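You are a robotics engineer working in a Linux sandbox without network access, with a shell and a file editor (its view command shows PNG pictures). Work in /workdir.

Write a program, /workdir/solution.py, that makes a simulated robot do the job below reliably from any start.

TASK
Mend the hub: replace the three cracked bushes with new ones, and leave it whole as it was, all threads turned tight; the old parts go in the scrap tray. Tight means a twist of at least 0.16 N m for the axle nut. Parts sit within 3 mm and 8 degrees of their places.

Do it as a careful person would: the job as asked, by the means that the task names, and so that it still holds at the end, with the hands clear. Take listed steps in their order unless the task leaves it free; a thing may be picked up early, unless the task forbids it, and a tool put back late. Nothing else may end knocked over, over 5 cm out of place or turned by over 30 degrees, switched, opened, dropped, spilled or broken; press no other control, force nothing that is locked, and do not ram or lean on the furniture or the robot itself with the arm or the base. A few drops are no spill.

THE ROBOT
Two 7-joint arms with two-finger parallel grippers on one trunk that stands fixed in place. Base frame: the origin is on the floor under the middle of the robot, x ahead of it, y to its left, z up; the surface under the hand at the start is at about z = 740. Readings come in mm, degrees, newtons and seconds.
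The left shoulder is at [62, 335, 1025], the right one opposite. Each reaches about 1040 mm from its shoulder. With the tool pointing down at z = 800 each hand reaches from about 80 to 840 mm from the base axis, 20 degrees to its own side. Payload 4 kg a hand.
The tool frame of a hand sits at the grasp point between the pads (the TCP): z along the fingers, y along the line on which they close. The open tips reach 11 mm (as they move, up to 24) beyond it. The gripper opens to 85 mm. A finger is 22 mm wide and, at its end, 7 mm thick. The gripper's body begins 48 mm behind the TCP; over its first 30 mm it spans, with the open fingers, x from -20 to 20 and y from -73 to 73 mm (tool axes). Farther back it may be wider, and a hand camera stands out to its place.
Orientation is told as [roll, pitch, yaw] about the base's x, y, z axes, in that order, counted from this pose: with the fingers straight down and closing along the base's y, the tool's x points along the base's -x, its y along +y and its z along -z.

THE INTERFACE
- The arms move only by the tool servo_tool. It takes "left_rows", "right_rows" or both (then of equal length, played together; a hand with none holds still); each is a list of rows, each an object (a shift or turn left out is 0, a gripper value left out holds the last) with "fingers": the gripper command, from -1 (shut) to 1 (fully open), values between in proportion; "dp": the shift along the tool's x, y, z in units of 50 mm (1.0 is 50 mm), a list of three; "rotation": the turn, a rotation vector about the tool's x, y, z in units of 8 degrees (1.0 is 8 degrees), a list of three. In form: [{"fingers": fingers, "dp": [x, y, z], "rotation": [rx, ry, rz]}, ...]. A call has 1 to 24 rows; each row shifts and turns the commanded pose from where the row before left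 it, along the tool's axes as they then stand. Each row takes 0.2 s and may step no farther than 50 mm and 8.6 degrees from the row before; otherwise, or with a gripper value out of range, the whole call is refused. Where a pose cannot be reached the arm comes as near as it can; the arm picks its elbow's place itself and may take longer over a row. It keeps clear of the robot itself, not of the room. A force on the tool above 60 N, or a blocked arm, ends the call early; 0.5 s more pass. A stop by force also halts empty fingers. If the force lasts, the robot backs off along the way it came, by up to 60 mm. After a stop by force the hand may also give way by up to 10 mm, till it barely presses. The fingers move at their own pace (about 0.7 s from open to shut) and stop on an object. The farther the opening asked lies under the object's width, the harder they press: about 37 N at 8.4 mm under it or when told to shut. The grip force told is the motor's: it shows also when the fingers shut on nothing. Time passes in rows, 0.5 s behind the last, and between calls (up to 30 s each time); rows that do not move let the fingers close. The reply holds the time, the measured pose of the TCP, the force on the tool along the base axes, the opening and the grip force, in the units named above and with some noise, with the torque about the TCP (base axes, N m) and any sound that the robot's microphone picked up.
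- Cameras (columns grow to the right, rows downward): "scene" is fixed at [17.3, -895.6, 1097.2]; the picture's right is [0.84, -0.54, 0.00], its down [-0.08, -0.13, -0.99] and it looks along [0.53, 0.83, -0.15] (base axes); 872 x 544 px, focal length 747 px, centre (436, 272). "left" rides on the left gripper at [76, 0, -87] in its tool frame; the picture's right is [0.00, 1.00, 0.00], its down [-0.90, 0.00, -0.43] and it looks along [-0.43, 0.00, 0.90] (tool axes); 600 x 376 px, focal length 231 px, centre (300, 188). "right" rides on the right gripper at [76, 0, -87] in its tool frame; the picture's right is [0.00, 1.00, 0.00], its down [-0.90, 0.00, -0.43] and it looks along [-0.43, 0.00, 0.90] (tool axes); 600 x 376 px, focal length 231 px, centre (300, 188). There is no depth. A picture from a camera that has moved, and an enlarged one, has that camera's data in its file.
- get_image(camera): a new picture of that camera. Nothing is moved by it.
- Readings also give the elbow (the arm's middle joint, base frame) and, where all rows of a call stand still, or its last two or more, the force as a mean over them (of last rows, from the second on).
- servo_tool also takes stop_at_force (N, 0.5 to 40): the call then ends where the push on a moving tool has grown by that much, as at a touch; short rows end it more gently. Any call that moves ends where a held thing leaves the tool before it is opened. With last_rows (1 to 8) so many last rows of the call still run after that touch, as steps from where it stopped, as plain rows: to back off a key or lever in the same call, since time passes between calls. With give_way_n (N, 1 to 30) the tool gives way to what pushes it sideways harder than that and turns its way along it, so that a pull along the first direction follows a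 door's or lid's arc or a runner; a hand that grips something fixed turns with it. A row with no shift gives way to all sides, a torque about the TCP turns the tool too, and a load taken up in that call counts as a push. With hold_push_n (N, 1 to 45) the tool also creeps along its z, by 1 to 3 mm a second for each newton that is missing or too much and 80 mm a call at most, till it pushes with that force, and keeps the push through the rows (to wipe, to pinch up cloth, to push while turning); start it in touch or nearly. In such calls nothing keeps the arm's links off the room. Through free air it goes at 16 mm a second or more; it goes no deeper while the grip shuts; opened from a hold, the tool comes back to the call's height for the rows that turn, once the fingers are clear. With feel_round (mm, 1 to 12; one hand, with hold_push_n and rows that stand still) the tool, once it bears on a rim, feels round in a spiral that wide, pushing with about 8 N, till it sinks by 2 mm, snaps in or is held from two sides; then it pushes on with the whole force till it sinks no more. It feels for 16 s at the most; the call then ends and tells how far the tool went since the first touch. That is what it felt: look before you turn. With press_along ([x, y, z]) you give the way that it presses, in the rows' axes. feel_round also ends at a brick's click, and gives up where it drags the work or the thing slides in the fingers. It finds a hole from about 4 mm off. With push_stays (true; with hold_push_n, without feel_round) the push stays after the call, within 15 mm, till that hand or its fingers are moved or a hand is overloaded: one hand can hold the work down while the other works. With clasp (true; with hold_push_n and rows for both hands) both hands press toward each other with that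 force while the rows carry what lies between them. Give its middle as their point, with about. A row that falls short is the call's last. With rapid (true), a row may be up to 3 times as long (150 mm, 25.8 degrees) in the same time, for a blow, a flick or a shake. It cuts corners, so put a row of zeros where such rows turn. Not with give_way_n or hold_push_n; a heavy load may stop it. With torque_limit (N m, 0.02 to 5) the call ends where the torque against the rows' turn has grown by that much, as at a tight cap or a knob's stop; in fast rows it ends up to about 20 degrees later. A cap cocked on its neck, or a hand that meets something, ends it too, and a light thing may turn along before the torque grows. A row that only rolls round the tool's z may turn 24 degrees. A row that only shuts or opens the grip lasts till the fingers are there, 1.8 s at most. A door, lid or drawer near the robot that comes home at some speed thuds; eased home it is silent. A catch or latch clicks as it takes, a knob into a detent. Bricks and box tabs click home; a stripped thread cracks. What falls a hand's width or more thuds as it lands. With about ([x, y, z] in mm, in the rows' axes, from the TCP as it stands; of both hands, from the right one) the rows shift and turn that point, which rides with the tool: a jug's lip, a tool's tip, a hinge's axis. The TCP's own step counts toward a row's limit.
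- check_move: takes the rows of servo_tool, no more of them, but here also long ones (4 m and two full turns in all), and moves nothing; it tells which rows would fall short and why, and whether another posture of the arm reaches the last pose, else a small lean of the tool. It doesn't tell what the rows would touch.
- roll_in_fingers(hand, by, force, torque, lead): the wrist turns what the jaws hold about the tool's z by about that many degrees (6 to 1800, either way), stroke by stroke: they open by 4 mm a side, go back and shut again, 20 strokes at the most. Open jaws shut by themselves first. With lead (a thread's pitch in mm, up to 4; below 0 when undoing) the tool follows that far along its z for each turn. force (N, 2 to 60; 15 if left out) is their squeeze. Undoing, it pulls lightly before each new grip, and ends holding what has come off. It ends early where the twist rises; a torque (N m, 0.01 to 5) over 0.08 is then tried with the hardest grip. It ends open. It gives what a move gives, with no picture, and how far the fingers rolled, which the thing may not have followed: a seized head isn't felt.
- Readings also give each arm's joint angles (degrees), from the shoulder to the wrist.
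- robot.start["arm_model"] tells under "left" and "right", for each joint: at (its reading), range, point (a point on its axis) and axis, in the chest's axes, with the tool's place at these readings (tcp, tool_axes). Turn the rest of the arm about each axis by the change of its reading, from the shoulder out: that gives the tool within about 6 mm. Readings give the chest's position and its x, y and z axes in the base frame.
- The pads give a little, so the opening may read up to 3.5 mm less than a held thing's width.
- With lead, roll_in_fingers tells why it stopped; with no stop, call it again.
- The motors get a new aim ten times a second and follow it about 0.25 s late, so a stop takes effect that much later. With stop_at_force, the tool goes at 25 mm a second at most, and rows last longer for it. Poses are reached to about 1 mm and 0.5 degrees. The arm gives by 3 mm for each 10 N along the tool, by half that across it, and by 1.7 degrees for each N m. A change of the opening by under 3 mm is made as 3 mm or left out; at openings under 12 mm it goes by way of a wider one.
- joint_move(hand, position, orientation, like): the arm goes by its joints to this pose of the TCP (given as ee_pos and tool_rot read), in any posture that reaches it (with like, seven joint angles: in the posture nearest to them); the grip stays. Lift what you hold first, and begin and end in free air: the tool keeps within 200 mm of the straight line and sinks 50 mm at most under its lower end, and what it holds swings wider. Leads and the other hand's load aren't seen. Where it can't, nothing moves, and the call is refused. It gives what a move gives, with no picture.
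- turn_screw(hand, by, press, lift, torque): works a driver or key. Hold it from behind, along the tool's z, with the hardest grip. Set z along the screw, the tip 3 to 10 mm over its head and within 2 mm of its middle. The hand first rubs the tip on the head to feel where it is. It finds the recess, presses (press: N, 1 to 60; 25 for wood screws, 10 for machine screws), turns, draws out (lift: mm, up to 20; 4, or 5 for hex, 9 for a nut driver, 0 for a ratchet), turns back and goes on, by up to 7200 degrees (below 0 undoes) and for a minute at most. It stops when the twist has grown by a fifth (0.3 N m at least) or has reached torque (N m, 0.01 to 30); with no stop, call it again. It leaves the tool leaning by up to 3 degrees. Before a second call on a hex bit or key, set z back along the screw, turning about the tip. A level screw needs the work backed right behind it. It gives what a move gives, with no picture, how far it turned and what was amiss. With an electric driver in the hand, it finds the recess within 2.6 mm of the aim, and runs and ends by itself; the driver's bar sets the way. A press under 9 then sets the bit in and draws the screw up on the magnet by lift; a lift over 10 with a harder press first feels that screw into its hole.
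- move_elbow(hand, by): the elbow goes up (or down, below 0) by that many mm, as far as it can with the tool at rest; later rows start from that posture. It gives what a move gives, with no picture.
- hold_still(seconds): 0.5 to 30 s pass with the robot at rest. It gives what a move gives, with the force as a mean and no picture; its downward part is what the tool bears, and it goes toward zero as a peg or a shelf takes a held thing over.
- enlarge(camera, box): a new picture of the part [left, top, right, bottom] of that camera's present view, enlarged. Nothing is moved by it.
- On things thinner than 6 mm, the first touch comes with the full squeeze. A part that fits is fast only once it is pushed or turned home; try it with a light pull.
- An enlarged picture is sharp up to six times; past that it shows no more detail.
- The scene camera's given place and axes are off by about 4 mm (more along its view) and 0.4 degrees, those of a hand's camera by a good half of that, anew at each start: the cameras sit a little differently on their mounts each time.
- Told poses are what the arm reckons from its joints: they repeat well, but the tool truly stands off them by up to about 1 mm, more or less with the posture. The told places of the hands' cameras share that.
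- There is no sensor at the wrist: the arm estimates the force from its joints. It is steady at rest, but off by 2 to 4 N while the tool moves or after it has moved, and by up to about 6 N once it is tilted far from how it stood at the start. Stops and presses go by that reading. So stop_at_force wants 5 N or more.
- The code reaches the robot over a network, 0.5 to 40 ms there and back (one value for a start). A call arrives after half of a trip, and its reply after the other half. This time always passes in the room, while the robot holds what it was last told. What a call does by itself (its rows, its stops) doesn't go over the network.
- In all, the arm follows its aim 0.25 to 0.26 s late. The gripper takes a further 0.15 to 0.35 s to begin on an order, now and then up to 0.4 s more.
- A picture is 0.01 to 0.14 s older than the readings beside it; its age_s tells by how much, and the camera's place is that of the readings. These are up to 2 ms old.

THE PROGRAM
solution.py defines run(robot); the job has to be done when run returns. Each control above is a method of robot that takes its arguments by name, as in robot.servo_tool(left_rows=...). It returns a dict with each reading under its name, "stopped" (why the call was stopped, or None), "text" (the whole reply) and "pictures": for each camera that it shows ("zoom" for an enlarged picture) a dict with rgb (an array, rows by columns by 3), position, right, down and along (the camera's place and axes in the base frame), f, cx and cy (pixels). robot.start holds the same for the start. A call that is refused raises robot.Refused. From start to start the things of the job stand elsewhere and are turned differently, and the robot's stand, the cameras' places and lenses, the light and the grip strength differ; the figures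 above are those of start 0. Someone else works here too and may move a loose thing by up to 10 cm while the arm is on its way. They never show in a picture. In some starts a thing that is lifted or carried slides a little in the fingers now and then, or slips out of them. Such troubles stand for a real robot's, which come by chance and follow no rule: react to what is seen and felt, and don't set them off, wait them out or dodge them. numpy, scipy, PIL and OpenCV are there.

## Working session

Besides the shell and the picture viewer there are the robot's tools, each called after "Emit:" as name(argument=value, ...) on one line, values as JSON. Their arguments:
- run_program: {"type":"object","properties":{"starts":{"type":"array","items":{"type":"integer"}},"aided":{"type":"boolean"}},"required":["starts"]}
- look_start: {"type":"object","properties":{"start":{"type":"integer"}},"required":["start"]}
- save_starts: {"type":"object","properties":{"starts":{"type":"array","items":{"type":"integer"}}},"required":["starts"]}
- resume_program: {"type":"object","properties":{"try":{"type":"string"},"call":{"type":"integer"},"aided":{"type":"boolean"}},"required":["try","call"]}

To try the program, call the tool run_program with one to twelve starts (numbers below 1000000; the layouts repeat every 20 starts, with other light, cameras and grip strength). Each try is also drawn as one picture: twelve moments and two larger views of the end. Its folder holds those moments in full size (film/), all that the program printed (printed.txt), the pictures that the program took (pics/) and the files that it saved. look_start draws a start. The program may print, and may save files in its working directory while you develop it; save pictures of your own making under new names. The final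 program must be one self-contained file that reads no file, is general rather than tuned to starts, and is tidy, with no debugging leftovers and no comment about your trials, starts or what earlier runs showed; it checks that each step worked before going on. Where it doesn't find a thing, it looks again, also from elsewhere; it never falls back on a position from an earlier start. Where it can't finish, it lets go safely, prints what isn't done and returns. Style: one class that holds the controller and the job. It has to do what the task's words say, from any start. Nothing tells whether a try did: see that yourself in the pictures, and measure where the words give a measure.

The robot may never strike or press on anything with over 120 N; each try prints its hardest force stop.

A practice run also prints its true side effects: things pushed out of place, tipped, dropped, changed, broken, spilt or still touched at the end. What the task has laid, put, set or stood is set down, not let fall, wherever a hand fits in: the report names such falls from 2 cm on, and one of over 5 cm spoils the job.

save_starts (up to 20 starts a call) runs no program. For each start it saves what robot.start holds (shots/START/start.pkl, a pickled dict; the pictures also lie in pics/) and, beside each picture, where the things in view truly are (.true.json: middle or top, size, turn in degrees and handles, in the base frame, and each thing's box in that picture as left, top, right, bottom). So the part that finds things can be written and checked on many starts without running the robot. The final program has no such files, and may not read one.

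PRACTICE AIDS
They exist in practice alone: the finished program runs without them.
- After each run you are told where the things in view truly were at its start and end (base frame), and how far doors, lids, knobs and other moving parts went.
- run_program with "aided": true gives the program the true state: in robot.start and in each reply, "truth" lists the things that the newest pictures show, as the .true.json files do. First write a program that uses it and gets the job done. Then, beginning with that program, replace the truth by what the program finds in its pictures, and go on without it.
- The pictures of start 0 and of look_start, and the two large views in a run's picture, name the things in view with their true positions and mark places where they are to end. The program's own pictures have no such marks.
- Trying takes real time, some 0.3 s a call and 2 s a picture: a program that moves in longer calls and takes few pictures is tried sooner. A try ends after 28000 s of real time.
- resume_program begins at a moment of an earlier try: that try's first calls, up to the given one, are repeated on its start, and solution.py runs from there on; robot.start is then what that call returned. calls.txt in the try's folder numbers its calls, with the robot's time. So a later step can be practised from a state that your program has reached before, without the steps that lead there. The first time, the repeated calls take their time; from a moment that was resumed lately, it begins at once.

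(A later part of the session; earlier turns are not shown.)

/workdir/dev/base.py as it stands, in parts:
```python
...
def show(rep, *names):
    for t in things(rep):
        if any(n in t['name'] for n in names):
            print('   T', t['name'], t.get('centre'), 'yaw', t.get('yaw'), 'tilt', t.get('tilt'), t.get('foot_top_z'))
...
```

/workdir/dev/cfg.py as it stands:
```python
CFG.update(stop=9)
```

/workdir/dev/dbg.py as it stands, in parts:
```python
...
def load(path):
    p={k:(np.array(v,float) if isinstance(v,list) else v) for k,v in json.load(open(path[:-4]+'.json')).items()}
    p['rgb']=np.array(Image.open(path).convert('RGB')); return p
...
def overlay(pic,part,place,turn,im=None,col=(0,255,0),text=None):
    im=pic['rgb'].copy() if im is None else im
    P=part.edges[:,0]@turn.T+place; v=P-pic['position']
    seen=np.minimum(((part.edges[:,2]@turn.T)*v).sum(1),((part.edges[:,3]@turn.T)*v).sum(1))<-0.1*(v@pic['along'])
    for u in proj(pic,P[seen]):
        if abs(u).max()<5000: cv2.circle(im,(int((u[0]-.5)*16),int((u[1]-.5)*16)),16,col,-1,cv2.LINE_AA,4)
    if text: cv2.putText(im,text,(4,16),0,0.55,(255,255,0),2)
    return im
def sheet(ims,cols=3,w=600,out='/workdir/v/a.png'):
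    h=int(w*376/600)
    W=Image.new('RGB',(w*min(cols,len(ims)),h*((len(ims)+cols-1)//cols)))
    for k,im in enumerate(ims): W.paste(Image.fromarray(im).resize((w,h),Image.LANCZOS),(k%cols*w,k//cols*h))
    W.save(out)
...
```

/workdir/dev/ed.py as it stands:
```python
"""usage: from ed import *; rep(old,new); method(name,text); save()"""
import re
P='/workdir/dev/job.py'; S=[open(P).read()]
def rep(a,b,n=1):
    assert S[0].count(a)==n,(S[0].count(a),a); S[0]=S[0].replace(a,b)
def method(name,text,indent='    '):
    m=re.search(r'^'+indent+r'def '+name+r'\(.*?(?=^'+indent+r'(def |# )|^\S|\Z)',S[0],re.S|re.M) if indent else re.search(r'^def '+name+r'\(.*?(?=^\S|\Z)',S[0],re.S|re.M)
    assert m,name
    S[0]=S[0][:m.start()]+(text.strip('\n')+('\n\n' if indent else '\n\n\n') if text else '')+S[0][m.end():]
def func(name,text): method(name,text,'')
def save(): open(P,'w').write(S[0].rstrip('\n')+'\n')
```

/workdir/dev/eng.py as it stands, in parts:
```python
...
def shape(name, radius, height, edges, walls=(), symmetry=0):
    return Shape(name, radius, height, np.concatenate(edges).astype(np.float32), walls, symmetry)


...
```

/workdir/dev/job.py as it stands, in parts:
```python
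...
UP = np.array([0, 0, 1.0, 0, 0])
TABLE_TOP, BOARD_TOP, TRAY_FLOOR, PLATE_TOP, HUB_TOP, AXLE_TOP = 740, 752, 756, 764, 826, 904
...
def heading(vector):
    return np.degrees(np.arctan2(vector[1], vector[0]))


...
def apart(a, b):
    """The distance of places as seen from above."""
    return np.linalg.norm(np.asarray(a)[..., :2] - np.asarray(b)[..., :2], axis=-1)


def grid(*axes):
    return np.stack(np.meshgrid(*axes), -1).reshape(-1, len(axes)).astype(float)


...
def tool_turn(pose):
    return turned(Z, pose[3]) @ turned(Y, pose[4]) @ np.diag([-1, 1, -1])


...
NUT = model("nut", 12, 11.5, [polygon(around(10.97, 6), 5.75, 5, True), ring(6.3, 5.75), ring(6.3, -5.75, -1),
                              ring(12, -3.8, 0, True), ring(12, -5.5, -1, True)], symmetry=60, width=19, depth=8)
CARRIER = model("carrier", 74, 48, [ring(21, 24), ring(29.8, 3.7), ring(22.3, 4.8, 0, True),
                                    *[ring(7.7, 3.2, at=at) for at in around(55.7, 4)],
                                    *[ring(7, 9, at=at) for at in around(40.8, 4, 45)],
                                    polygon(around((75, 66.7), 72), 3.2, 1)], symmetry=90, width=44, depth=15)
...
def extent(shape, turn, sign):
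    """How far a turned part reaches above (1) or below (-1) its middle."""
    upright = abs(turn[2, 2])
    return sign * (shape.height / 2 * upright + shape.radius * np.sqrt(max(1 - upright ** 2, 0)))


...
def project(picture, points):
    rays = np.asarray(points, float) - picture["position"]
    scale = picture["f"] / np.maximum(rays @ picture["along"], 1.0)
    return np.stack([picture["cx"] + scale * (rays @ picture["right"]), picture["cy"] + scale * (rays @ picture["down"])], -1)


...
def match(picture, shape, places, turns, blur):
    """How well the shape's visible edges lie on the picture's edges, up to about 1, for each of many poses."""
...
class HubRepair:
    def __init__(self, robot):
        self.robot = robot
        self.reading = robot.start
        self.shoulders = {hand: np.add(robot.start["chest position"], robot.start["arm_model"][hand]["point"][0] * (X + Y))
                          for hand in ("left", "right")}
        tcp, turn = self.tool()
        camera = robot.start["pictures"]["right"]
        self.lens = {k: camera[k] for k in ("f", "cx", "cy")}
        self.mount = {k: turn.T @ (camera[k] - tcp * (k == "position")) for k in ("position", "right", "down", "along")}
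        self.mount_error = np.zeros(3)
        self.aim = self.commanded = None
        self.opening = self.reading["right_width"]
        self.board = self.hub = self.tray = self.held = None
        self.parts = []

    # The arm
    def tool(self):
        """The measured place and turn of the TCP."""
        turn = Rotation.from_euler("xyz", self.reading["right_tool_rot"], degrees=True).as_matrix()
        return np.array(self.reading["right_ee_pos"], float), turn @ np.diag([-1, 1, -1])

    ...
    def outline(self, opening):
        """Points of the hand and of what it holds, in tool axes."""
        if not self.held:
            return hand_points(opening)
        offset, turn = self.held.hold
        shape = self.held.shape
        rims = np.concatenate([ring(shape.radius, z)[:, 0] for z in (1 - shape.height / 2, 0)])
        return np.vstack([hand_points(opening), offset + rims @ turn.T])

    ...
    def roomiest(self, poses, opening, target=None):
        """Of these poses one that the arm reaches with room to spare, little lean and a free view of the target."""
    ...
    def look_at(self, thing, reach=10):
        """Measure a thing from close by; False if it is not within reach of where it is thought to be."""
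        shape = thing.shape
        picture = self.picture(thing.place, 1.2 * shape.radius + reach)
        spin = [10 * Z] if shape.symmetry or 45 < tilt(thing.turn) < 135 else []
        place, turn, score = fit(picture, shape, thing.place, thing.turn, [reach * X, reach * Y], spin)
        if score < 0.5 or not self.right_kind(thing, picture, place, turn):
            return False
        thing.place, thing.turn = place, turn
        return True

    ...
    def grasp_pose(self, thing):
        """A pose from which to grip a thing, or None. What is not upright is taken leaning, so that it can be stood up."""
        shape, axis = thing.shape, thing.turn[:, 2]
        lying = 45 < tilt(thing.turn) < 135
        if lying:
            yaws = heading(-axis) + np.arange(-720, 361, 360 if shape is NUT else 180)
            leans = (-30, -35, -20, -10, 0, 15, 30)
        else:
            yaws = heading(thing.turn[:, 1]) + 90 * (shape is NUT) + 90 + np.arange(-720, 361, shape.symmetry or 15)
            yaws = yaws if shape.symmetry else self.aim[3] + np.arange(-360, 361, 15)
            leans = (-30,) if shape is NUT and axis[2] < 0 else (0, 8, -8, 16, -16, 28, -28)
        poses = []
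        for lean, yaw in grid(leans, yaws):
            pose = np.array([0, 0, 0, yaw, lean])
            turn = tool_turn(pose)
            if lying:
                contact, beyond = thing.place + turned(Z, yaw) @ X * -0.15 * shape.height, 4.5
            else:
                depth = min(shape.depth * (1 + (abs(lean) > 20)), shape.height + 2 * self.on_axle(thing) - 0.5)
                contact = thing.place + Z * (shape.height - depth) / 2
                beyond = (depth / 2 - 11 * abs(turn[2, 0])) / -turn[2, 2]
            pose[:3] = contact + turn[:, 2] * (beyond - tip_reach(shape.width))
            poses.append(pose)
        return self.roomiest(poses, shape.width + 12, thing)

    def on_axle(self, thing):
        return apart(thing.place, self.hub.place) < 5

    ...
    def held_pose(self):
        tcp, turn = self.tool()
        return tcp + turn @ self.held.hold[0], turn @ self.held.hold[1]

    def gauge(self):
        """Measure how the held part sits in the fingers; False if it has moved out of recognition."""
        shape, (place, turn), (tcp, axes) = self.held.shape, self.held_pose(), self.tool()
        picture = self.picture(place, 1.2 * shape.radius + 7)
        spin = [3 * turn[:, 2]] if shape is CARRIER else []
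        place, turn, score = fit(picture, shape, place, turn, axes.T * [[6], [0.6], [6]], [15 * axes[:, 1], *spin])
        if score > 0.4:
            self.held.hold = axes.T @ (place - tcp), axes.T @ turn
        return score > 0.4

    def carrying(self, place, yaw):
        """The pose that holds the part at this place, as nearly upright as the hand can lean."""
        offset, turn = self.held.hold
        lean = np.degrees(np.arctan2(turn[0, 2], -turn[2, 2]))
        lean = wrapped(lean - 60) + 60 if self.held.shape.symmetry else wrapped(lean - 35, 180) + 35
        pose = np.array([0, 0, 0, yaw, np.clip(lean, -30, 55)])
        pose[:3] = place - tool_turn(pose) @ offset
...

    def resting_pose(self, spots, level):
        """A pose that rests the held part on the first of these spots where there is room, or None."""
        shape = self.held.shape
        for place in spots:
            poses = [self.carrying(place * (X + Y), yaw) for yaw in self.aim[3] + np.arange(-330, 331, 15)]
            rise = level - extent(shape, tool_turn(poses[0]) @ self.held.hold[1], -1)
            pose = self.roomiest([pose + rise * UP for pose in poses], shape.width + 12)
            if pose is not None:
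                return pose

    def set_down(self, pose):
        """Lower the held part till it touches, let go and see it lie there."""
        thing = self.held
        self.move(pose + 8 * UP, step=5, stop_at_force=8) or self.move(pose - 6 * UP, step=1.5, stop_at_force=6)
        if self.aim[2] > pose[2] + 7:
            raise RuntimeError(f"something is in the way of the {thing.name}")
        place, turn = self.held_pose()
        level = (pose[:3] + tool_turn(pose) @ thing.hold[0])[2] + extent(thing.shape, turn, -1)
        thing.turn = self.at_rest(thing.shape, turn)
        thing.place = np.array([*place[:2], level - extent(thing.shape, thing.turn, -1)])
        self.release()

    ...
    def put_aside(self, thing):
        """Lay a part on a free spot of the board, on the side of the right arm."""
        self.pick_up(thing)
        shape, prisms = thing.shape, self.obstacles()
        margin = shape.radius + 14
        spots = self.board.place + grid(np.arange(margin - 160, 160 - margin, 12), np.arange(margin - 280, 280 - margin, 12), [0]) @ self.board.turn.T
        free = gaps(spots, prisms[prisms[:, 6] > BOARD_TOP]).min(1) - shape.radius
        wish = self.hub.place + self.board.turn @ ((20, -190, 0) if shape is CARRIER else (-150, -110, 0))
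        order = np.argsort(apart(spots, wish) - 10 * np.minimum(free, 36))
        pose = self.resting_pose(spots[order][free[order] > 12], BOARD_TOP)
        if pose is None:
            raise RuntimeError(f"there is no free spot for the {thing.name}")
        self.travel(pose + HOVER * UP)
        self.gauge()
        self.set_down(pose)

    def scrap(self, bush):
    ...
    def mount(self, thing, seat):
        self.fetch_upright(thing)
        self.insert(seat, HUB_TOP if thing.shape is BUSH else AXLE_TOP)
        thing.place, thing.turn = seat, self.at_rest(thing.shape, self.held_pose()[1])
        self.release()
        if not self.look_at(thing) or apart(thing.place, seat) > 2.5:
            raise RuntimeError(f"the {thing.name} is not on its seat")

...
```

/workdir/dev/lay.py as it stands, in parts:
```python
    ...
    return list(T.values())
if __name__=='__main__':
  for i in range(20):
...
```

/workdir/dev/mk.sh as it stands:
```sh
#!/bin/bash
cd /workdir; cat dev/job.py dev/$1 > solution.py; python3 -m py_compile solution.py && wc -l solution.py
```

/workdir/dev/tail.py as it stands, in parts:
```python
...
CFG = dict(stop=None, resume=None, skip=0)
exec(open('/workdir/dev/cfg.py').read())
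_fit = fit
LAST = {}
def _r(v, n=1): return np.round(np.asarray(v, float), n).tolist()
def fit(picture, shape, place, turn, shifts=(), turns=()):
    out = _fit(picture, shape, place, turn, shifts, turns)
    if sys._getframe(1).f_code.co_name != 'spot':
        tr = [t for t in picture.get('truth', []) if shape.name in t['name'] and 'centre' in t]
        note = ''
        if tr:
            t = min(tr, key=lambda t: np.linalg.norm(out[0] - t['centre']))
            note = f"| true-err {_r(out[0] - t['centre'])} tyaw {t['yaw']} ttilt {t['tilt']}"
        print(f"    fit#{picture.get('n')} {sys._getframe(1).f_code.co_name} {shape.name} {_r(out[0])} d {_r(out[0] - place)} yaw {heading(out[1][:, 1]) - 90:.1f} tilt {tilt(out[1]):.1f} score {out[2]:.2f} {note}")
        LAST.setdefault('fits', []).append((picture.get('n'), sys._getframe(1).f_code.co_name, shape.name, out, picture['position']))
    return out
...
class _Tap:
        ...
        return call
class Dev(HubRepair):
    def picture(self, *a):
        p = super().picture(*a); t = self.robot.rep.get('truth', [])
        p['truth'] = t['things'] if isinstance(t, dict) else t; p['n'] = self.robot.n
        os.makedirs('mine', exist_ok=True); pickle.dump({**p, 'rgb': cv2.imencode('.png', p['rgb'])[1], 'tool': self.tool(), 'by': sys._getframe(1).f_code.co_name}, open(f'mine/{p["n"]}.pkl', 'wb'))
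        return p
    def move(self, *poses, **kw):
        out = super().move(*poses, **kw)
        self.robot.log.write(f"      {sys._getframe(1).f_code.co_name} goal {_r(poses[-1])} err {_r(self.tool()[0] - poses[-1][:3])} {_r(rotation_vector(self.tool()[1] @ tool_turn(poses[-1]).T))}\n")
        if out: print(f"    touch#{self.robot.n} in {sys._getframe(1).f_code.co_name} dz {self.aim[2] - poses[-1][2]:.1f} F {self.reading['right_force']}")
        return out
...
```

Emit:
run_program(starts=[15], aided=true)

```text
start 15: the program ran to its end; ended at 98 s after 50 calls; force stops 0; side effects: none; picture: runs/015_start15/film.png
truly, at the start (base frame, mm): damper bush middle [692.0, 162.0, 754.0], turned 0.0 degrees; damper bush middle [721.0, -178.0, 765.0], turned -160.0 degrees; damper bush middle [633.0, 152.0, 753.0], turned 74.0 degrees; sprocket carrier middle [603.0, -145.0, 844.0], turned -90.0 degrees; axle collar middle [603.0, -145.0, 876.0], turned -90.0 degrees; thick washer middle [603.0, -145.0, 886.0], turned -90.0 degrees; axle nut middle [603.0, -145.0, 894.0], turned -90.0 degrees; scrap top [507.0, 32.0, 756.0], turned -38.0 degrees; scrap tray middle [507.0, 32.0, 767.0], turned -38.0 degrees
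truly, at the end (base frame, mm): damper bush middle [692.0, 162.0, 754.0], turned 0.0 degrees; damper bush middle [721.0, -178.0, 765.0], turned -160.0 degrees; damper bush middle [633.0, 152.0, 753.0], turned 74.0 degrees; sprocket carrier middle [603.0, -145.0, 844.0], turned -90.0 degrees; axle collar middle [603.0, -145.0, 876.0], turned -90.0 degrees; thick washer middle [603.0, -145.0, 886.0], turned -90.0 degrees; axle nut middle [603.0, -145.0, 899.0], turned -1.0 degrees; scrap top [507.0, 32.0, 756.0], turned -38.0 degrees; rear hub middle [603.0, -145.0, 828.0], turned -90.0 degrees; rear hub board middle [578.0, -145.0, 750.0], turned -90.0 degrees; scrap tray middle [507.0, 32.0, 767.0], turned -38.0 degrees; rear hub leaflet middle [872.0, -59.0, 873.0], turned -93.0 degrees
, -178.0, 765.0], 0, 1.0, 0.02), ([736.0, -156.0, 766.0], 90, 0.42, 0.14), ([691.0, -206.0, 766.0], 90, 0.43, 0.21), ([664.0, -59.0, 766.0], 90, 0.38, 0.26), ([718.0, -204.0, 766.0], 90, 0.42, 0.2), ([664.0, -231.0, 766.0], 90, 0.41, 0.23)]
    spot#11 bush [([490.0, 4.0, 770.0], 90, 0.63, 0.47), ([476.0, 14.0, 770.0], 90, 0.63, 0.47), ([509.0, -12.0, 770.0], 90, 0.64, 0.44), ([409.0, 68.0, 754.0], 90, 0.6, 0.04), ([487.0, 6.0, 770.0], 90, 0.61, 0.46), ([508.0, 110.0, 766.0], 90, 0.51, 0.55)]
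    spot#12 bush [([634.0, 150.0, 753.0], 0, 0.91, 0.03), ([693.0, 161.0, 754.0], 90, 0.94, 0.06), ([636.0, 168.0, 754.0], 90, 0.59, 0.03), ([660.0, 149.0, 754.0], 90, 0.53, 0.02), ([608.0, 158.0, 754.0], 90, 0.48, 0.0), ([688.0, 130.0, 765.0], 0, 0.38, 0.02)]
== 1 calibrate call 12 t 15.8 real 13
    fit#15 calibrate nut [602.9, -146.3, 893.8] d [-1.8, -1.4, 0.0] yaw 0.3 tilt 0.0 score 0.89 | true-err [-0.1, -1.3, -0.2] tyaw -90.0 ttilt 0
    fit#15 calibrate nut [603.0, -146.0, 893.1] d [0.0, 0.3, -0.7] yaw 0.3 tilt 0.0 score 0.91 | true-err [-0.0, -1.0, -0.9] tyaw -90.0 ttilt 0
    fit#17 calibrate nut [604.9, -144.6, 893.8] d [0.2, 0.3, 0.0] yaw 0.6 tilt 0.0 score 0.99 | true-err [1.9, 0.4, -0.2] tyaw -90.0 ttilt 0
    fit#17 calibrate nut [604.7, -144.6, 893.5] d [-0.1, -0.0, -0.3] yaw 0.5 tilt 0.0 score 0.99 | true-err [1.7, 0.4, -0.5] tyaw -90.0 ttilt 0
    fit#19 calibrate nut [602.7, -143.8, 893.8] d [-2.0, 1.0, 0.0] yaw 0.2 tilt 0.0 score 0.92 | true-err [-0.3, 1.2, -0.2] tyaw -90.0 ttilt 0
    fit#19 calibrate nut [602.7, -143.9, 893.6] d [0.1, -0.0, -0.2] yaw 0.2 tilt 0.0 score 0.92 | true-err [-0.3, 1.1, -0.4] tyaw -90.0 ttilt 0
  mount [-1.22, -0.24, -0.37] hub [603.47, -144.83, 844.0]
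== 2 undo nut call 19 t 28.7 real 19
    fit#21 look_at nut [603.3, -144.9, 893.8] d [-0.2, -0.1, 0.0] yaw 0.4 tilt 0.0 score 0.91 | true-err [0.3, 0.1, -0.2] tyaw -90.0 ttilt 0
  TROUBLE 26 the nut doesn't come off
    fit#29 look_at nut [604.4, -145.5, 893.8] d [1.1, -0.6, 0.0] yaw 29.2 tilt 0.0 score 0.89 | true-err [1.4, -0.5, -1.2] tyaw 178.0 ttilt 0
  TROUBLE 34 the nut doesn't come off
    fit#37 look_at nut [604.0, -146.2, 893.8] d [-0.3, -0.8, 0.0] yaw 28.0 tilt 0.0 score 0.90 | true-err [1.0, -1.2, -2.2] tyaw 118.0 ttilt 0
  TROUBLE 42 the nut doesn't come off
    fit#45 look_at nut [604.3, -146.7, 893.8] d [0.2, -0.4, 0.0] yaw 29.3 tilt 0.0 score 0.76 | true-err [1.3, -1.7, -4.2] tyaw 59.0 ttilt 0
  TROUBLE 50 the nut doesn't come off
end call 50 t 98.4 real 91
```

```bash
cd /workdir && sed -n '/^20 /,/^36 /p' runs/015_start15/trace.txt | cut -c1-210
```

```text
20 servo_tool 2 [] t 29.7 p [604.0, -144.8, 950.5] r [0.0, 0.0, -29.6] F [-0.6, -0.5, -1.6] w 31.3 J [-9, 65, -87, 64, 66, 98, 95] 
      settle goal [603.5, -144.8, 950.6, -29.8, 0.0] err [0.5, 0.0, -0.1] [0.0, 0.0, 0.2]
22 servo_tool 1 [] t 30.6 p [603.7, -144.6, 950.9] r [-0.1, -0.1, -29.7] F [-0.4, -0.9, -1.2] w 31.3 J [-9, 65, -87, 64, 66, 98, 95] 
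      settle goal [603.3, -144.9, 950.6, -29.6, 0.0] err [0.4, 0.3, 0.3] [-0.1, -0.0, -0.1]
23 servo_tool 9 [('stop_at_force', 8)] t 32.9 p [603.1, -144.9, 915.0] r [-0.1, 0.0, -29.7] F [-0.1, -1.9, 0.4] w 31.3 J [-10, 68, -86, 68, 68, 95, 93] 
      undo_nut goal [603.3, -144.9, 915.6, -29.6, 0.0] err [-0.2, -0.0, -0.6] [-0.1, 0.0, -0.1]
24 servo_tool 13 [] t 37.1 p [602.8, -144.5, 915.8] r [0.0, -0.3, 90.0] F [-1.0, -2.4, -1.1] w 31.3 J [46, 51, 59, 71, -43, 80, -80] 
25 servo_tool 14 [] t 42.5 p [603.6, -144.9, 917.1] r [0.0, -0.1, -1.2] F [2.0, -1.9, -2.8] w 21.9 J [-9, 59, -70, 68, 54, 86, 127] 
26 servo_tool 1 [] t 43.6 p [603.6, -144.5, 917.2] r [0.0, -0.1, -1.2] F [-0.3, -1.9, -1.9] w 30.8 J [-9, 59, -70, 68, 54, 86, 127] 
27 servo_tool 1 [] t 44.3 p [603.1, -144.7, 939.3] r [0.1, -0.2, -1.2] F [0.0, -1.5, -0.9] w 30.8 J [-8, 58, -70, 66, 53, 88, 128] 
      travel goal [603.3, -144.9, 939.3, -1.2, 0.0] err [-0.2, 0.2, 0.0] [0.1, -0.2, 0.0]
28 servo_tool 5 [] t 45.8 p [602.8, -144.8, 950.7] r [-0.1, -0.2, -29.7] F [0.3, -3.2, -1.3] w 30.8 J [-7, 54, -65, 64, 48, 86, 102] 
      settle goal [603.3, -144.9, 950.6, -29.6, 0.0] err [-0.5, 0.1, 0.1] [-0.2, -0.1, -0.1]
30 servo_tool 5 [] t 47.5 p [605.0, -145.3, 950.9] r [0.1, 0.1, -61.0] F [-1.0, -2.0, -1.2] w 30.8 J [-6, 52, -59, 64, 43, 84, 74] 
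      settle goal [604.4, -145.5, 950.6, -60.8, 0.0] err [0.6, 0.2, 0.3] [0.1, -0.0, -0.2]
31 servo_tool 9 [('stop_at_force', 8)] t 49.8 p [604.2, -145.8, 915.3] r [-0.1, 0.1, -60.9] F [0.0, -1.2, -1.3] w 30.8 J [-6, 54, -58, 68, 44, 80, 73] 
      undo_nut goal [604.4, -145.5, 915.6, -60.8, 0.0] err [-0.2, -0.3, -0.3] [0.0, 0.1, -0.1]
32 servo_tool 13 [] t 54.1 p [604.0, -145.5, 915.0] r [0.0, 0.1, 59.1] F [0.7, -1.7, -1.4] w 30.8 J [49, 56, 71, 71, -52, 86, -106] 
33 servo_tool 15 [] t 59.7 p [603.7, -145.2, 916.9] r [0.2, 0.5, -0.8] F [-3.5, -2.8, -2.9] w 21.9 J [-9, 60, -72, 67, 55, 87, 127] 
34 servo_tool 1 [] t 61.7 p [603.7, -145.2, 917.0] r [0.1, 0.4, -0.6] F [0.6, -2.7, -1.3] w 30.8 J [-9, 60, -71, 67, 55, 87, 128] 
35 servo_tool 1 [] t 62.6 p [604.0, -145.7, 939.6] r [0.2, -0.1, -1.1] F [-1.4, -1.5, -1.6] w 30.8 J [-9, 58, -72, 66, 54, 88, 128] 
      travel goal [604.4, -145.5, 939.3, -1.2, 0.0] err [-0.4, -0.2, 0.3] [0.2, -0.1, 0.1]
36 servo_tool 10 [] t 65.1 p [604.0, -145.5, 950.5] r [-0.1, -0.1, -60.7] F [-1.7, -1.3, -2.6] w 30.8 J [-6, 53, -60, 64, 44, 85, 74] 
```

```bash
cd /workdir/dev && python3 - <<'E'
from ed import *
rep('''            yaws = heading(thing.turn[:, 1]) + 90 * (shape is NUT) + 90 + np.arange(-720, 361, shape.symmetry or 15)
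            yaws = yaws if shape.symmetry else self.aim[3] + np.arange(-360, 361, 15)
''','''            yaws = (heading(thing.turn[:, 1]) - 90 if shape.symmetry else self.aim[3]) + np.arange(-720, 361, shape.symmetry or 15)
''')
rep("shape.height + 2 * self.on_axle(thing) - 0.5)","shape.height + 2.5 * self.captive(thing) - 0.5)")
method('on_axle','''
    def captive(self, thing):
        """Whether a thing is on the axle or in a pocket, where it can only move up and down."""
        return thing.place[2] > HUB_TOP - 5 and apart([self.hub.place, *self.pockets], thing.place).min() < 4
''')
rep("        self.parts = []\n","        self.parts, self.pockets = [], []\n")
rep('''        place, turn, score = fit(picture, shape, thing.place, thing.turn, [reach * X, reach * Y], spin)
''','''        shifts = [X, Y, reach * Z] if self.captive(thing) else [reach * X, reach * Y]
        place, turn, score = fit(picture, shape, thing.place, thing.turn, shifts, spin)
''')
rep("spin = [10 * Z] if shape.symmetry or","spin = [(30 if shape is NUT else 10) * Z] if shape.symmetry or")
rep("apart(thing.place, seat) > 2.5","np.linalg.norm(thing.place - seat) > 2.5")
save()
s=open('tail.py').read()
s=s.replace("_fit = fit\n","_fit = fit\n_out = open('dev.txt', 'w'); _print = print\ndef print(*a):\n    _print(*a, file=_out); _out.flush()\n    if str(a[0]).startswith(('  TROUBLE', 'end')): _print(*a)\n")
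open('tail.py','w').write(s)
E
./mk.sh tail.py
```

```text
963 solution.py
```

Emit:
run_program(starts=[15], aided=true)

```text
start 15: the program ran to its end; ended at 147 s after 56 calls; force stops 0; side effects: rh washer is still touched; picture: runs/016_start15/film.png
truly, at the start (base frame, mm): damper bush middle [692.0, 162.0, 754.0], turned 0.0 degrees; damper bush middle [721.0, -178.0, 765.0], turned -160.0 degrees; damper bush middle [633.0, 152.0, 753.0], turned 74.0 degrees; sprocket carrier middle [603.0, -145.0, 844.0], turned -90.0 degrees; axle collar middle [603.0, -145.0, 876.0], turned -90.0 degrees; thick washer middle [603.0, -145.0, 886.0], turned -90.0 degrees; axle nut middle [603.0, -145.0, 894.0], turned -90.0 degrees; scrap top [507.0, 32.0, 756.0], turned -38.0 degrees; scrap tray middle [507.0, 32.0, 767.0], turned -38.0 degrees
truly, at the end (base frame, mm): damper bush middle [692.0, 162.0, 754.0], turned 0.0 degrees; damper bush middle [721.0, -178.0, 765.0], turned -160.0 degrees; damper bush middle [633.0, 152.0, 753.0], turned 74.0 degrees; sprocket carrier middle [603.0, -145.0, 844.0], turned -90.0 degrees; axle collar middle [603.0, -145.0, 876.0], turned -90.0 degrees; thick washer middle [604.0, -145.0, 922.0], turned -90.0 degrees; axle nut middle [458.0, -255.0, 758.0], turned 134.0 degrees; scrap top [507.0, 32.0, 756.0], turned -38.0 degrees; rear hub middle [603.0, -145.0, 828.0], turned -90.0 degrees; rear hub board middle [578.0, -145.0, 750.0], turned -90.0 degrees; scrap tray middle [507.0, 32.0, 767.0], turned -38.0 degrees; rear hub leaflet middle [872.0, -59.0, 873.0], turned -93.0 degrees
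  TROUBLE 56 there is no free spot for the washer
  TROUBLE 56 there is no free spot for the washer
  TROUBLE 56 there is no free spot for the washer
  TROUBLE 56 there is no free spot for the washer
end call 56 t 146.9 real 182
```

```bash
cd /workdir && sed -n '/^== 2/,$p' runs/016_start15/dev.txt | cut -c1-190
```

```text
== 2 undo nut call 19 t 28.7 real 20
    fit#21 look_at nut [603.6, -145.2, 893.4] d [0.1, -0.5, -0.4] yaw -0.0 tilt 0.0 score 0.93 | true-err [0.6, -0.2, -0.6] tyaw -90.0 ttilt 0
== 3 nut aside call 41 t 127.8 real 145
    fit#44 gauge nut [460.3, -254.5, 790.9] d [2.1, -0.2, -1.6] yaw -16.2 tilt 3.0 score 0.78 | true-err [2.3, -0.5, -2.1] tyaw 134.0 ttilt 1
    touch#46 in set_down dz 5.6 F [-1.1, -0.5, -0.6]
== 4 washer aside call 48 t 136.8 real 154
    fit#51 look_at washer [603.9, -144.8, 885.8] d [0.3, -0.1, -0.2] yaw 0.0 tilt 0.0 score 0.87 | true-err [0.9, 0.2, -0.2] tyaw -90.0 ttilt 0
  TROUBLE 56 there is no free spot for the washer
  TROUBLE 56 there is no free spot for the washer
  TROUBLE 56 there is no free spot for the washer
  TROUBLE 56 there is no free spot for the washer
end call 56 t 146.9 real 182
```

```bash
cd /workdir && sed -n '/^22 /,/^47 /p' runs/016_start15/trace.txt | grep -v goal | cut -c1-175; cat > dev/ov.py <<'E'
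"""ov.py RUN n1 n2 ... : overlays of the last fit of these pictures -> v/a.png"""
import sys,glob,pickle,cv2,numpy as np,os
import job,dbg
def mine(run,n):
    p=pickle.load(open(glob.glob(f'/workdir/runs/{run}*/mine/{n}.pkl')[0],'rb')); p['rgb']=cv2.imdecode(p['rgb'],1); return p
if __name__=='__main__':
    if os.path.exists('/workdir/v/a.png'): os.remove('/workdir/v/a.png')
    run=sys.argv[1]; f=glob.glob(f'/workdir/runs/{run}*/fits.pkl')
    fits={x[0]:x for x in pickle.load(open(f[0],'rb')).get('fits',[])} if f else {}
    ims=[]
    for n in map(int,sys.argv[2:]):
        p=mine(run,n); im=p['rgb'].copy()
        if n in fits:
            _,by,name,(a,A,s),_=fits[n]; im=dbg.overlay(p,getattr(job,name.upper()),a,A,text=f'{n} {by} {s:.2f}')
        else: cv2.putText(im,str(n),(4,16),0,0.55,(255,255,0),2)
        ims.append(im)
    dbg.sheet(ims,3 if len(ims)!=4 else 2,600 if len(ims)<7 else 500)
E
cd dev && python3 ov.py 016 21 44 51
```

```text
22 servo_tool 1 [] t 30.8 p [603.8, -145.1, 950.0] r [0.2, -0.2, -60.1] F [0.0, -1.5, -1.5] w 31.3 J [-9, 63, -84, 64, 63, 96, 65] 
23 servo_tool 9 [('stop_at_force', 8)] t 33.2 p [602.9, -145.2, 914.5] r [0.0, 0.2, -60.1] F [-0.1, -2.3, 0.5] w 31.3 J [-10, 66, -83, 68, 65, 93, 63] 
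24 servo_tool 13 [] t 37.4 p [602.9, -144.9, 915.0] r [0.1, -0.1, 59.8] F [0.9, -2.5, -1.8] w 31.3 J [45, 51, 58, 71, -42, 80, -111] 
25 servo_tool 15 [] t 43.1 p [602.8, -145.0, 916.4] r [0.0, 0.1, -0.6] F [-4.8, -1.4, -3.5] w 18.9 J [-9, 59, -69, 68, 53, 85, 128] 
26 servo_tool 15 [] t 49.5 p [602.7, -144.9, 917.4] r [0.0, 0.0, 58.5] F [-0.4, -1.0, -2.5] w 31.3 J [47, 53, 63, 71, -46, 82, -110] 
27 servo_tool 15 [] t 55.4 p [602.9, -145.2, 918.5] r [0.1, -0.2, -1.1] F [-1.8, -1.9, -0.4] w 18.9 J [-10, 61, -74, 68, 58, 88, 125] 
28 servo_tool 15 [] t 61.0 p [603.3, -145.0, 918.6] r [-0.1, -0.2, 58.7] F [-1.1, -1.1, -2.3] w 31.3 J [48, 55, 69, 71, -50, 85, -108] 
29 servo_tool 15 [] t 67.0 p [603.2, -145.2, 920.1] r [0.0, -0.1, -1.1] F [-1.9, -1.5, -2.5] w 18.9 J [-8, 58, -68, 68, 52, 84, 128] 
30 servo_tool 15 [] t 72.5 p [603.5, -144.8, 919.6] r [-0.2, -0.1, 58.9] F [-1.2, -1.7, -2.4] w 31.3 J [48, 55, 68, 71, -50, 84, -108] 
31 servo_tool 15 [] t 78.5 p [603.5, -145.3, 921.0] r [0.1, -0.1, -1.0] F [-2.0, -1.5, -3.2] w 18.9 J [-8, 58, -68, 67, 52, 84, 128] 
32 servo_tool 15 [] t 84.4 p [603.7, -144.9, 921.1] r [-0.1, -0.2, 58.7] F [-0.7, -2.5, -2.6] w 31.3 J [48, 55, 68, 70, -50, 85, -108] 
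33 servo_tool 15 [] t 90.1 p [603.7, -145.4, 922.7] r [0.1, -0.1, -1.0] F [-1.8, -1.3, -2.3] w 18.9 J [-8, 58, -68, 67, 52, 85, 128] 
34 servo_tool 15 [] t 95.9 p [603.1, -145.1, 922.6] r [0.2, -0.1, 58.4] F [-0.4, -2.4, -1.5] w 31.3 J [48, 55, 68, 70, -50, 85, -108] 
35 servo_tool 15 [] t 101.8 p [603.2, -145.2, 924.3] r [0.2, 0.0, -1.0] F [-0.6, -0.7, -2.3] w 18.9 J [-8, 58, -68, 67, 52, 85, 129] 
36 servo_tool 15 [] t 107.7 p [603.2, -145.7, 924.0] r [0.0, -0.1, 58.8] F [0.1, -2.4, -1.8] w 31.3 J [48, 54, 68, 70, -49, 85, -108] 
37 servo_tool 15 [] t 113.7 p [603.0, -145.3, 926.2] r [0.0, 0.1, -1.0] F [-1.3, -1.0, 1.2] w 18.9 J [-8, 57, -68, 67, 51, 85, 129] 
38 servo_tool 15 [] t 119.5 p [603.9, -144.9, 925.9] r [0.1, -0.2, 58.7] F [-1.4, -1.2, -3.8] w 31.3 J [48, 54, 66, 70, -48, 84, -109] 
39 servo_tool 15 [] t 125.2 p [603.4, -145.3, 927.7] r [0.1, -0.2, -1.1] F [-1.3, -0.2, -1.9] w 18.9 J [-9, 60, -73, 67, 56, 88, 126] 
40 servo_tool 6 [('stop_at_force', 8)] t 126.9 p [603.1, -145.6, 936.1] r [0.0, -0.2, -1.3] F [0.4, -1.6, -3.6] w 18.9 J [-9, 59, -73, 66, 55, 89, 127] 
41 servo_tool 1 [] t 127.8 p [603.5, -145.1, 956.5] r [0.1, 0.2, -1.3] F [0.0, -1.6, -1.9] w 18.9 J [-8, 58, -74, 63, 54, 91, 128] 
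42 servo_tool 7 [] t 129.7 p [456.9, -256.1, 823.4] r [0.4, -0.1, -16.2] F [1.2, -1.8, -0.8] w 18.9 J [-32, 54, -70, 111, 60, 62, 98] 
43 servo_tool 1 [] t 130.4 p [457.9, -254.2, 815.2] r [-0.1, -0.2, -16.1] F [-1.3, -1.9, -0.8] w 18.9 J [-30, 56, -70, 111, 62, 62, 96] 
45 servo_tool 6 [('stop_at_force', 8)] t 132.3 p [457.6, -255.0, 788.5] r [-0.2, -0.2, -16.1] F [-1.4, -1.2, 0.3] w 18.9 J [-29, 58, -67, 112, 65, 59, 94] 
46 servo_tool 10 [('stop_at_force', 6)] t 134.8 p [457.9, -255.3, 780.0] r [-0.2, -0.2, -16.1] F [-1.1, -0.5, -0.6] w 18.9 J [-29, 58, -66, 113, 66, 58, 94] stopped in row 10 
47 servo_tool 1 [] t 135.9 p [457.8, -255.3, 780.0] r [-0.2, -0.2, -16.1] F [-0.9, -0.4, -1.1] w 31.3 J [-29, 58, -66, 113, 66, 58, 94] 
```

View /workdir/v/a.png

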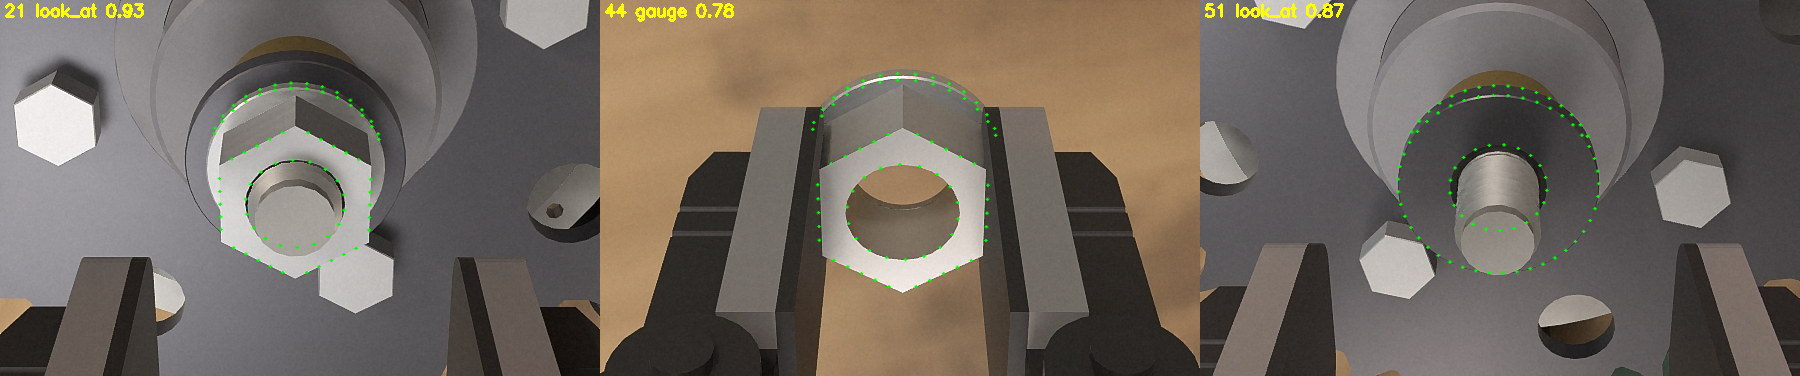

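```bash
cd /workdir/dev && python3 - <<'E'
from ed import *
func('fit','''
def fit(picture, shape, place, turn, shifts=(), turns=(), pivot=None):
    """The best place and turn near the given ones, and its score. Shifts and turns are vectors as long as the search is wide."""
    pivot = place if pivot is None else pivot
    moves = np.array([(*shift, 0, 0, 0) for shift in shifts] + [(0, 0, 0, *spin) for spin in np.radians(turns)])
    points = place + shape.edges[:, 0] @ turn.T
    nudged = [points + 0.01 * (move[:3] + np.cross(move[3:], points - pivot)) for move in moves]
    pixels = 100 * np.linalg.norm(project(picture, nudged) - project(picture, points), axis=2).max(1)

    def poses(steps):
        move = np.reshape(steps / pixels, (-1, len(moves))) @ moves
        spin = Rotation.from_rotvec(move[:, 3:]).as_matrix()
        return pivot + move[:, :3] + spin @ (place - pivot), spin @ turn

    blur = 1.5
    while np.prod(2 * np.ceil(pixels / (1.5 * blur)) + 1) > 6000:
        blur *= 1.25
    trials = grid(*(np.linspace(-p, p, 2 * int(np.ceil(p / (1.5 * blur))) + 1) for p in pixels))
    steps = trials[np.argmax(match(picture, shape, *poses(trials), blur))]
    while True:
        simplex = steps + blur * np.vstack([np.zeros(len(steps)), np.eye(len(steps))])
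        best = minimize(lambda s: -match(picture, shape, *poses(s), blur)[0], steps, method="Nelder-Mead",
                        options={"initial_simplex": simplex, "xatol": 0.05 * blur, "fatol": 1e-3})
        steps = best.x
        if blur <= 1.5:
            return poses(steps)[0][0], poses(steps)[1][0], -best.fun
        blur = max(1.5, blur / 2.25)
''')
method('gauge','''
    def gauge(self):
        """Measure how the held part sits in the fingers; False if it has moved out of recognition."""
        shape, (place, turn), (tcp, axes) = self.held.shape, self.held_pose(), self.tool()
        picture = self.picture(place, 1.2 * shape.radius + 7)
        closing = axes[:, 1]
        for slide, pitch in ((7, 15), (0.5, 5)):
            top = place + turn[:, 2] * shape.height / 2 * np.sign((picture["position"] - place) @ turn[:, 2])
            ray = (top - picture["position"]) / np.linalg.norm(top - picture["position"])
            spin = [3 * turn[:, 2]] if shape is CARRIER else []
            place, turn, score = fit(picture, shape, place, turn, [slide * np.cross(ray, closing), 0.4 * closing, 5 * ray],
                                     [pitch * closing, *spin], top)
        if score > 0.4:
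            self.held.hold = axes.T @ (place - tcp), axes.T @ turn
        return score > 0.4
''')
method('resting_pose','''
    def resting_pose(self, spots, level):
        """A pose that rests the held part on the first of these spots where there is room, or None."""
        opening = self.held.shape.width + 12
        for place in spots:
            poses = [self.carrying(place, yaw) for yaw in self.aim[3] + np.arange(-330, 331, 15)]
            lowest = (poses[0][:3] + self.outline(self.held.shape.width) @ tool_turn(poses[0]).T)[:, 2].min()
            pose = self.roomiest([pose + (level + 0.1 - lowest) * UP for pose in poses], opening)
            if pose is not None:
                return pose
''')
rep("for z in (1 - shape.height / 2, 0)])","for z in np.linspace(-0.5, 0.5, 3) * shape.height])")
rep("def set_down(self, pose):","def set_down(self, pose, level):")
rep("        level = (pose[:3] + tool_turn(pose) @ thing.hold[0])[2] + extent(thing.shape, turn, -1)\n","")
rep("        self.gauge()\n        self.set_down(pose)","        self.gauge()\n        self.set_down(pose, BOARD_TOP)")
rep("        self.set_down(pose)\n","        self.set_down(pose, TRAY_FLOOR)\n")
rep("self.carrying(place * (X + Y), yaw)","",0)
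save()
s=open('tail.py').read()
s=s.replace("shifts=(), turns=()):\n    out = _fit(picture, shape, place, turn, shifts, turns)","*a):\n    out = _fit(picture, shape, place, turn, *a)")
s=s.replace("class Dev(HubRepair):\n","""class Dev(HubRepair):
    def gauge(self):
        a = self.held.hold; out = super().gauge(); b = self.held.hold
        print(f"      hold {_r(a[0])} pitch {np.degrees(np.arctan2(a[1][0, 2], -a[1][2, 2])):.1f} -> {_r(b[0])} pitch {np.degrees(np.arctan2(b[1][0, 2], -b[1][2, 2])):.1f}")
        return out
""")
open('tail.py','w').write(s)
E
cat > cfg.py <<'E'
CFG.update(resume='/workdir/runs/016_start15/state3.pkl')
E
./mk.sh tail.py
```

```text
972 solution.py
```

Emit:
resume_program(try="016_start15", call=41, aided=true)

```text
start 15: the program crashed; ended at 128 s after 0 calls; force stops 0; side effects: rh nut is still touched; picture: runs/017_start15/film.png
truly, at the start (base frame, mm): damper bush middle [692.0, 162.0, 754.0], turned 0.0 degrees; damper bush middle [721.0, -178.0, 765.0], turned -160.0 degrees; damper bush middle [633.0, 152.0, 753.0], turned 74.0 degrees; sprocket carrier middle [603.0, -145.0, 844.0], turned -90.0 degrees; axle collar middle [603.0, -145.0, 876.0], turned -90.0 degrees; thick washer middle [603.0, -145.0, 886.0], turned -90.0 degrees; axle nut middle [603.0, -145.0, 894.0], turned -90.0 degrees; scrap top [507.0, 32.0, 756.0], turned -38.0 degrees; scrap tray middle [507.0, 32.0, 767.0], turned -38.0 degrees
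truly, at the end (base frame, mm): damper bush middle [692.0, 162.0, 754.0], turned 0.0 degrees; damper bush middle [721.0, -178.0, 765.0], turned -160.0 degrees; damper bush middle [633.0, 152.0, 753.0], turned 74.0 degrees; sprocket carrier middle [603.0, -145.0, 844.0], turned -90.0 degrees; axle collar middle [603.0, -145.0, 876.0], turned -90.0 degrees; thick washer middle [603.0, -145.0, 886.0], turned -90.0 degrees; axle nut middle [603.0, -145.0, 935.0], turned 149.0 degrees; scrap top [507.0, 32.0, 756.0], turned -38.0 degrees; rear hub middle [603.0, -145.0, 828.0], turned -90.0 degrees; rear hub board middle [578.0, -145.0, 750.0], turned -90.0 degrees; scrap tray middle [507.0, 32.0, 767.0], turned -38.0 degrees; rear hub leaflet middle [872.0, -59.0, 873.0], turned -93.0 degrees
Traceback (most recent call last):
  File "solution.py", line 946, in run
    job = Dev(_Tap(robot)); t0 = time.time()
  File "solution.py", line 289, in __init__
    camera = robot.start["pictures"]["right"]
             ~~~~~~~~~~~~~~~~~~~~~~~^^^^^^^^^
KeyError: 'right'
```

```bash
cd /workdir && cat > dev/show.sh <<'E'
#!/bin/bash
# show.sh RUN [from-step]
sed -n "/^== ${2:-0} /,\$p" /workdir/runs/$1*/dev.txt | awk '/ gauge /{g=$0; next} /^      hold/{if(g)print g; g=""} {print}' | sed 's/\.0\b//g; s/^ *//; s/, / /g' | cut -c1-${3:-170}
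E
chmod +x dev/show.sh; dev/show.sh 017 3
```

```text
(no output)
```

```bash
cd /workdir/dev && python3 - <<'E'
s=open('tail.py').read()
s=s.replace("    job = Dev(_Tap(robot)); t0 = time.time()\n","    t0 = time.time()\n    if CFG['resume']: job = Dev.__new__(Dev); job.robot = _Tap(robot)\n    else: job = Dev(_Tap(robot))\n")
open('tail.py','w').write(s)
E
./mk.sh tail.py
```

```text
974 solution.py
```

Emit:
resume_program(try="016_start15", call=41, aided=true)

```text
start 15: the program crashed; ended at 267 s after 100 calls; force stops 0; side effects: none; picture: runs/018_start15/film.png
truly, at the start (base frame, mm): damper bush middle [692.0, 162.0, 754.0], turned 0.0 degrees; damper bush middle [721.0, -178.0, 765.0], turned -160.0 degrees; damper bush middle [633.0, 152.0, 753.0], turned 74.0 degrees; sprocket carrier middle [603.0, -145.0, 844.0], turned -90.0 degrees; axle collar middle [603.0, -145.0, 876.0], turned -90.0 degrees; thick washer middle [603.0, -145.0, 886.0], turned -90.0 degrees; axle nut middle [603.0, -145.0, 894.0], turned -90.0 degrees; scrap top [507.0, 32.0, 756.0], turned -38.0 degrees; scrap tray middle [507.0, 32.0, 767.0], turned -38.0 degrees
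truly, at the end (base frame, mm): damper bush middle [692.0, 162.0, 754.0], turned 0.0 degrees; damper bush middle [721.0, -178.0, 765.0], turned -160.0 degrees; damper bush middle [633.0, 152.0, 753.0], turned 74.0 degrees; sprocket carrier middle [629.0, -337.0, 776.0], turned -90.0 degrees; thick washer middle [485.0, -313.0, 754.0], turned -89.0 degrees; axle nut middle [459.0, -256.0, 758.0], turned 134.0 degrees; cracked bush middle [511.0, 30.0, 769.0], turned -89.0 degrees; cracked bush middle [483.0, 53.0, 769.0], turned 180.0 degrees; cracked bush middle [539.0, 7.0, 769.0], turned -75.0 degrees; scrap top [507.0, 32.0, 756.0], turned -38.0 degrees; scrap tray middle [507.0, 32.0, 767.0], turned -38.0 degrees; rear hub middle [603.0, -145.0, 828.0], turned -90.0 degrees; rear hub board middle [578.0, -145.0, 750.0], turned -90.0 degrees; rear hub leaflet middle [872.0, -59.0, 873.0], turned -93.0 degrees
Traceback (most recent call last):
  File "solution.py", line 966, in run
    step(*args); break
    ~~~~^^^^^^^
TypeError: 'dict' object is not callable
```

```bash
cd /workdir && dev/show.sh 018 3
```

```text
== 3 nut aside call 41 t 127.8 real 0
fit#44 gauge nut [458.4 -253.9 793.5] d [-2.1 0.6 2.8] yaw -16.2 tilt 0.3 score 0.82 | true-err [0.4 0.1 0.5] tyaw 134 ttilt 1
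hold [-0.2 0 22.7] pitch -0.2 -> [-0.7 0.8 21.9] pitch 0.2
touch#46 in set_down dz 5.3 F [-0.5 -1 0.1]
== 4 washer aside call 48 t 137 real 7
fit#51 look_at washer [604.1 -144.9 886.2] d [0.5 -0.3 0.2] yaw 0 tilt 0 score 0.87 | true-err [1.1 0.1 0.2] tyaw -90 ttilt 0
fit#59 gauge washer [485.4 -311.5 790.3] d [-0.1 0 0.1] yaw 0.5 tilt 0.1 score 0.89 | true-err [1.4 0.5 -0.7] tyaw -89 ttilt 1
hold [0.4 0 19.5] pitch 0 -> [0.1 0.7 20.4] pitch 0.1
touch#61 in set_down dz 6 F [-0.8 -2.3 -0.2]
== 5 collar aside call 63 t 156.8 real 22
fit#67 look_at collar [604.1 -145 875.6] d [0.6 -0.3 -0.4] yaw 0 tilt 0 score 0.79 | true-err [1.1 0 -0.4] tyaw -90 ttilt 0
fit#77 gauge collar [529.7 -267.6 794.3] d [0 -0 0] yaw -225.5 tilt 1 score 0.89 | true-err [-0.3 1.4 -0.7] tyaw 45 ttilt 0
hold [-0.2 0 20] pitch 0 -> [-0.4 -0.8 20.3] pitch -0.7
touch#79 in set_down dz 5.3 F [-0.4 -2.4 -0.3]
== 6 measure carrier call 81 t 182.5 real 40
fit#84 look_at carrier [603.6 -144.8 844] d [0.1 -0.2 0] yaw 0.1 tilt 0 score 0.83 | true-err [0.6 0.2 0] tyaw -90 ttilt 0
== 7 carrier aside call 84 t 185.8 real 42
fit#86 look_at carrier [603.5 -144.8 843.9] d [-0.2 -0 -0.1] yaw 0 tilt 0 score 0.83 | true-err [0.5 0.2 -0.1] tyaw -90 ttilt 0
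fit#95 gauge carrier [628.9 -336.8 810.4] d [0 -0 -0] yaw 0 tilt 0.7 score 0.75 | true-err [-0.1 0.2 -0.6] tyaw -90 ttilt 0
hold [0 -0 31.2] pitch -0 -> [-0.3 -0.6 31.5] pitch 0.7
touch#97 in set_down dz 5.6 F [-0.6 -1.7 -4.4]
== 8 inspect call 99 t 204.2 real 58
== 9 scrap call 101 t 208.1 real 60
fit#103 look_at bush [632.4 -116.3 824.3] d [-0.1 -0.7 -0.7] yaw 0 tilt 0 score 0.78 | true-err [0.4 -0.3 -0.7] tyaw -90 ttilt 0
== 10 scrap call 114 t 229.1 real 75
fit#117 look_at bush [574.1 -115.3 824.2] d [-0.5 0.4 -0.8] yaw 0 tilt 0 score 0.64 | true-err [0.1 0.7 -0.8] tyaw -90 ttilt 0
touch#126 in set_down dz 4.8 F [0.4 -1.2 0.2]
== 11 scrap call 128 t 248 real 89
fit#130 look_at bush [632.4 -173.8 824.5] d [-0.2 -0.2 -0.5] yaw 0 tilt 0 score 0.77 | true-err [0.4 0.2 -0.5] tyaw -90 ttilt 0
touch#139 in set_down dz 5.4 F [-1.2 -0.6 0.4]
== 12 new bush call 141 t 267.3 real 102
```

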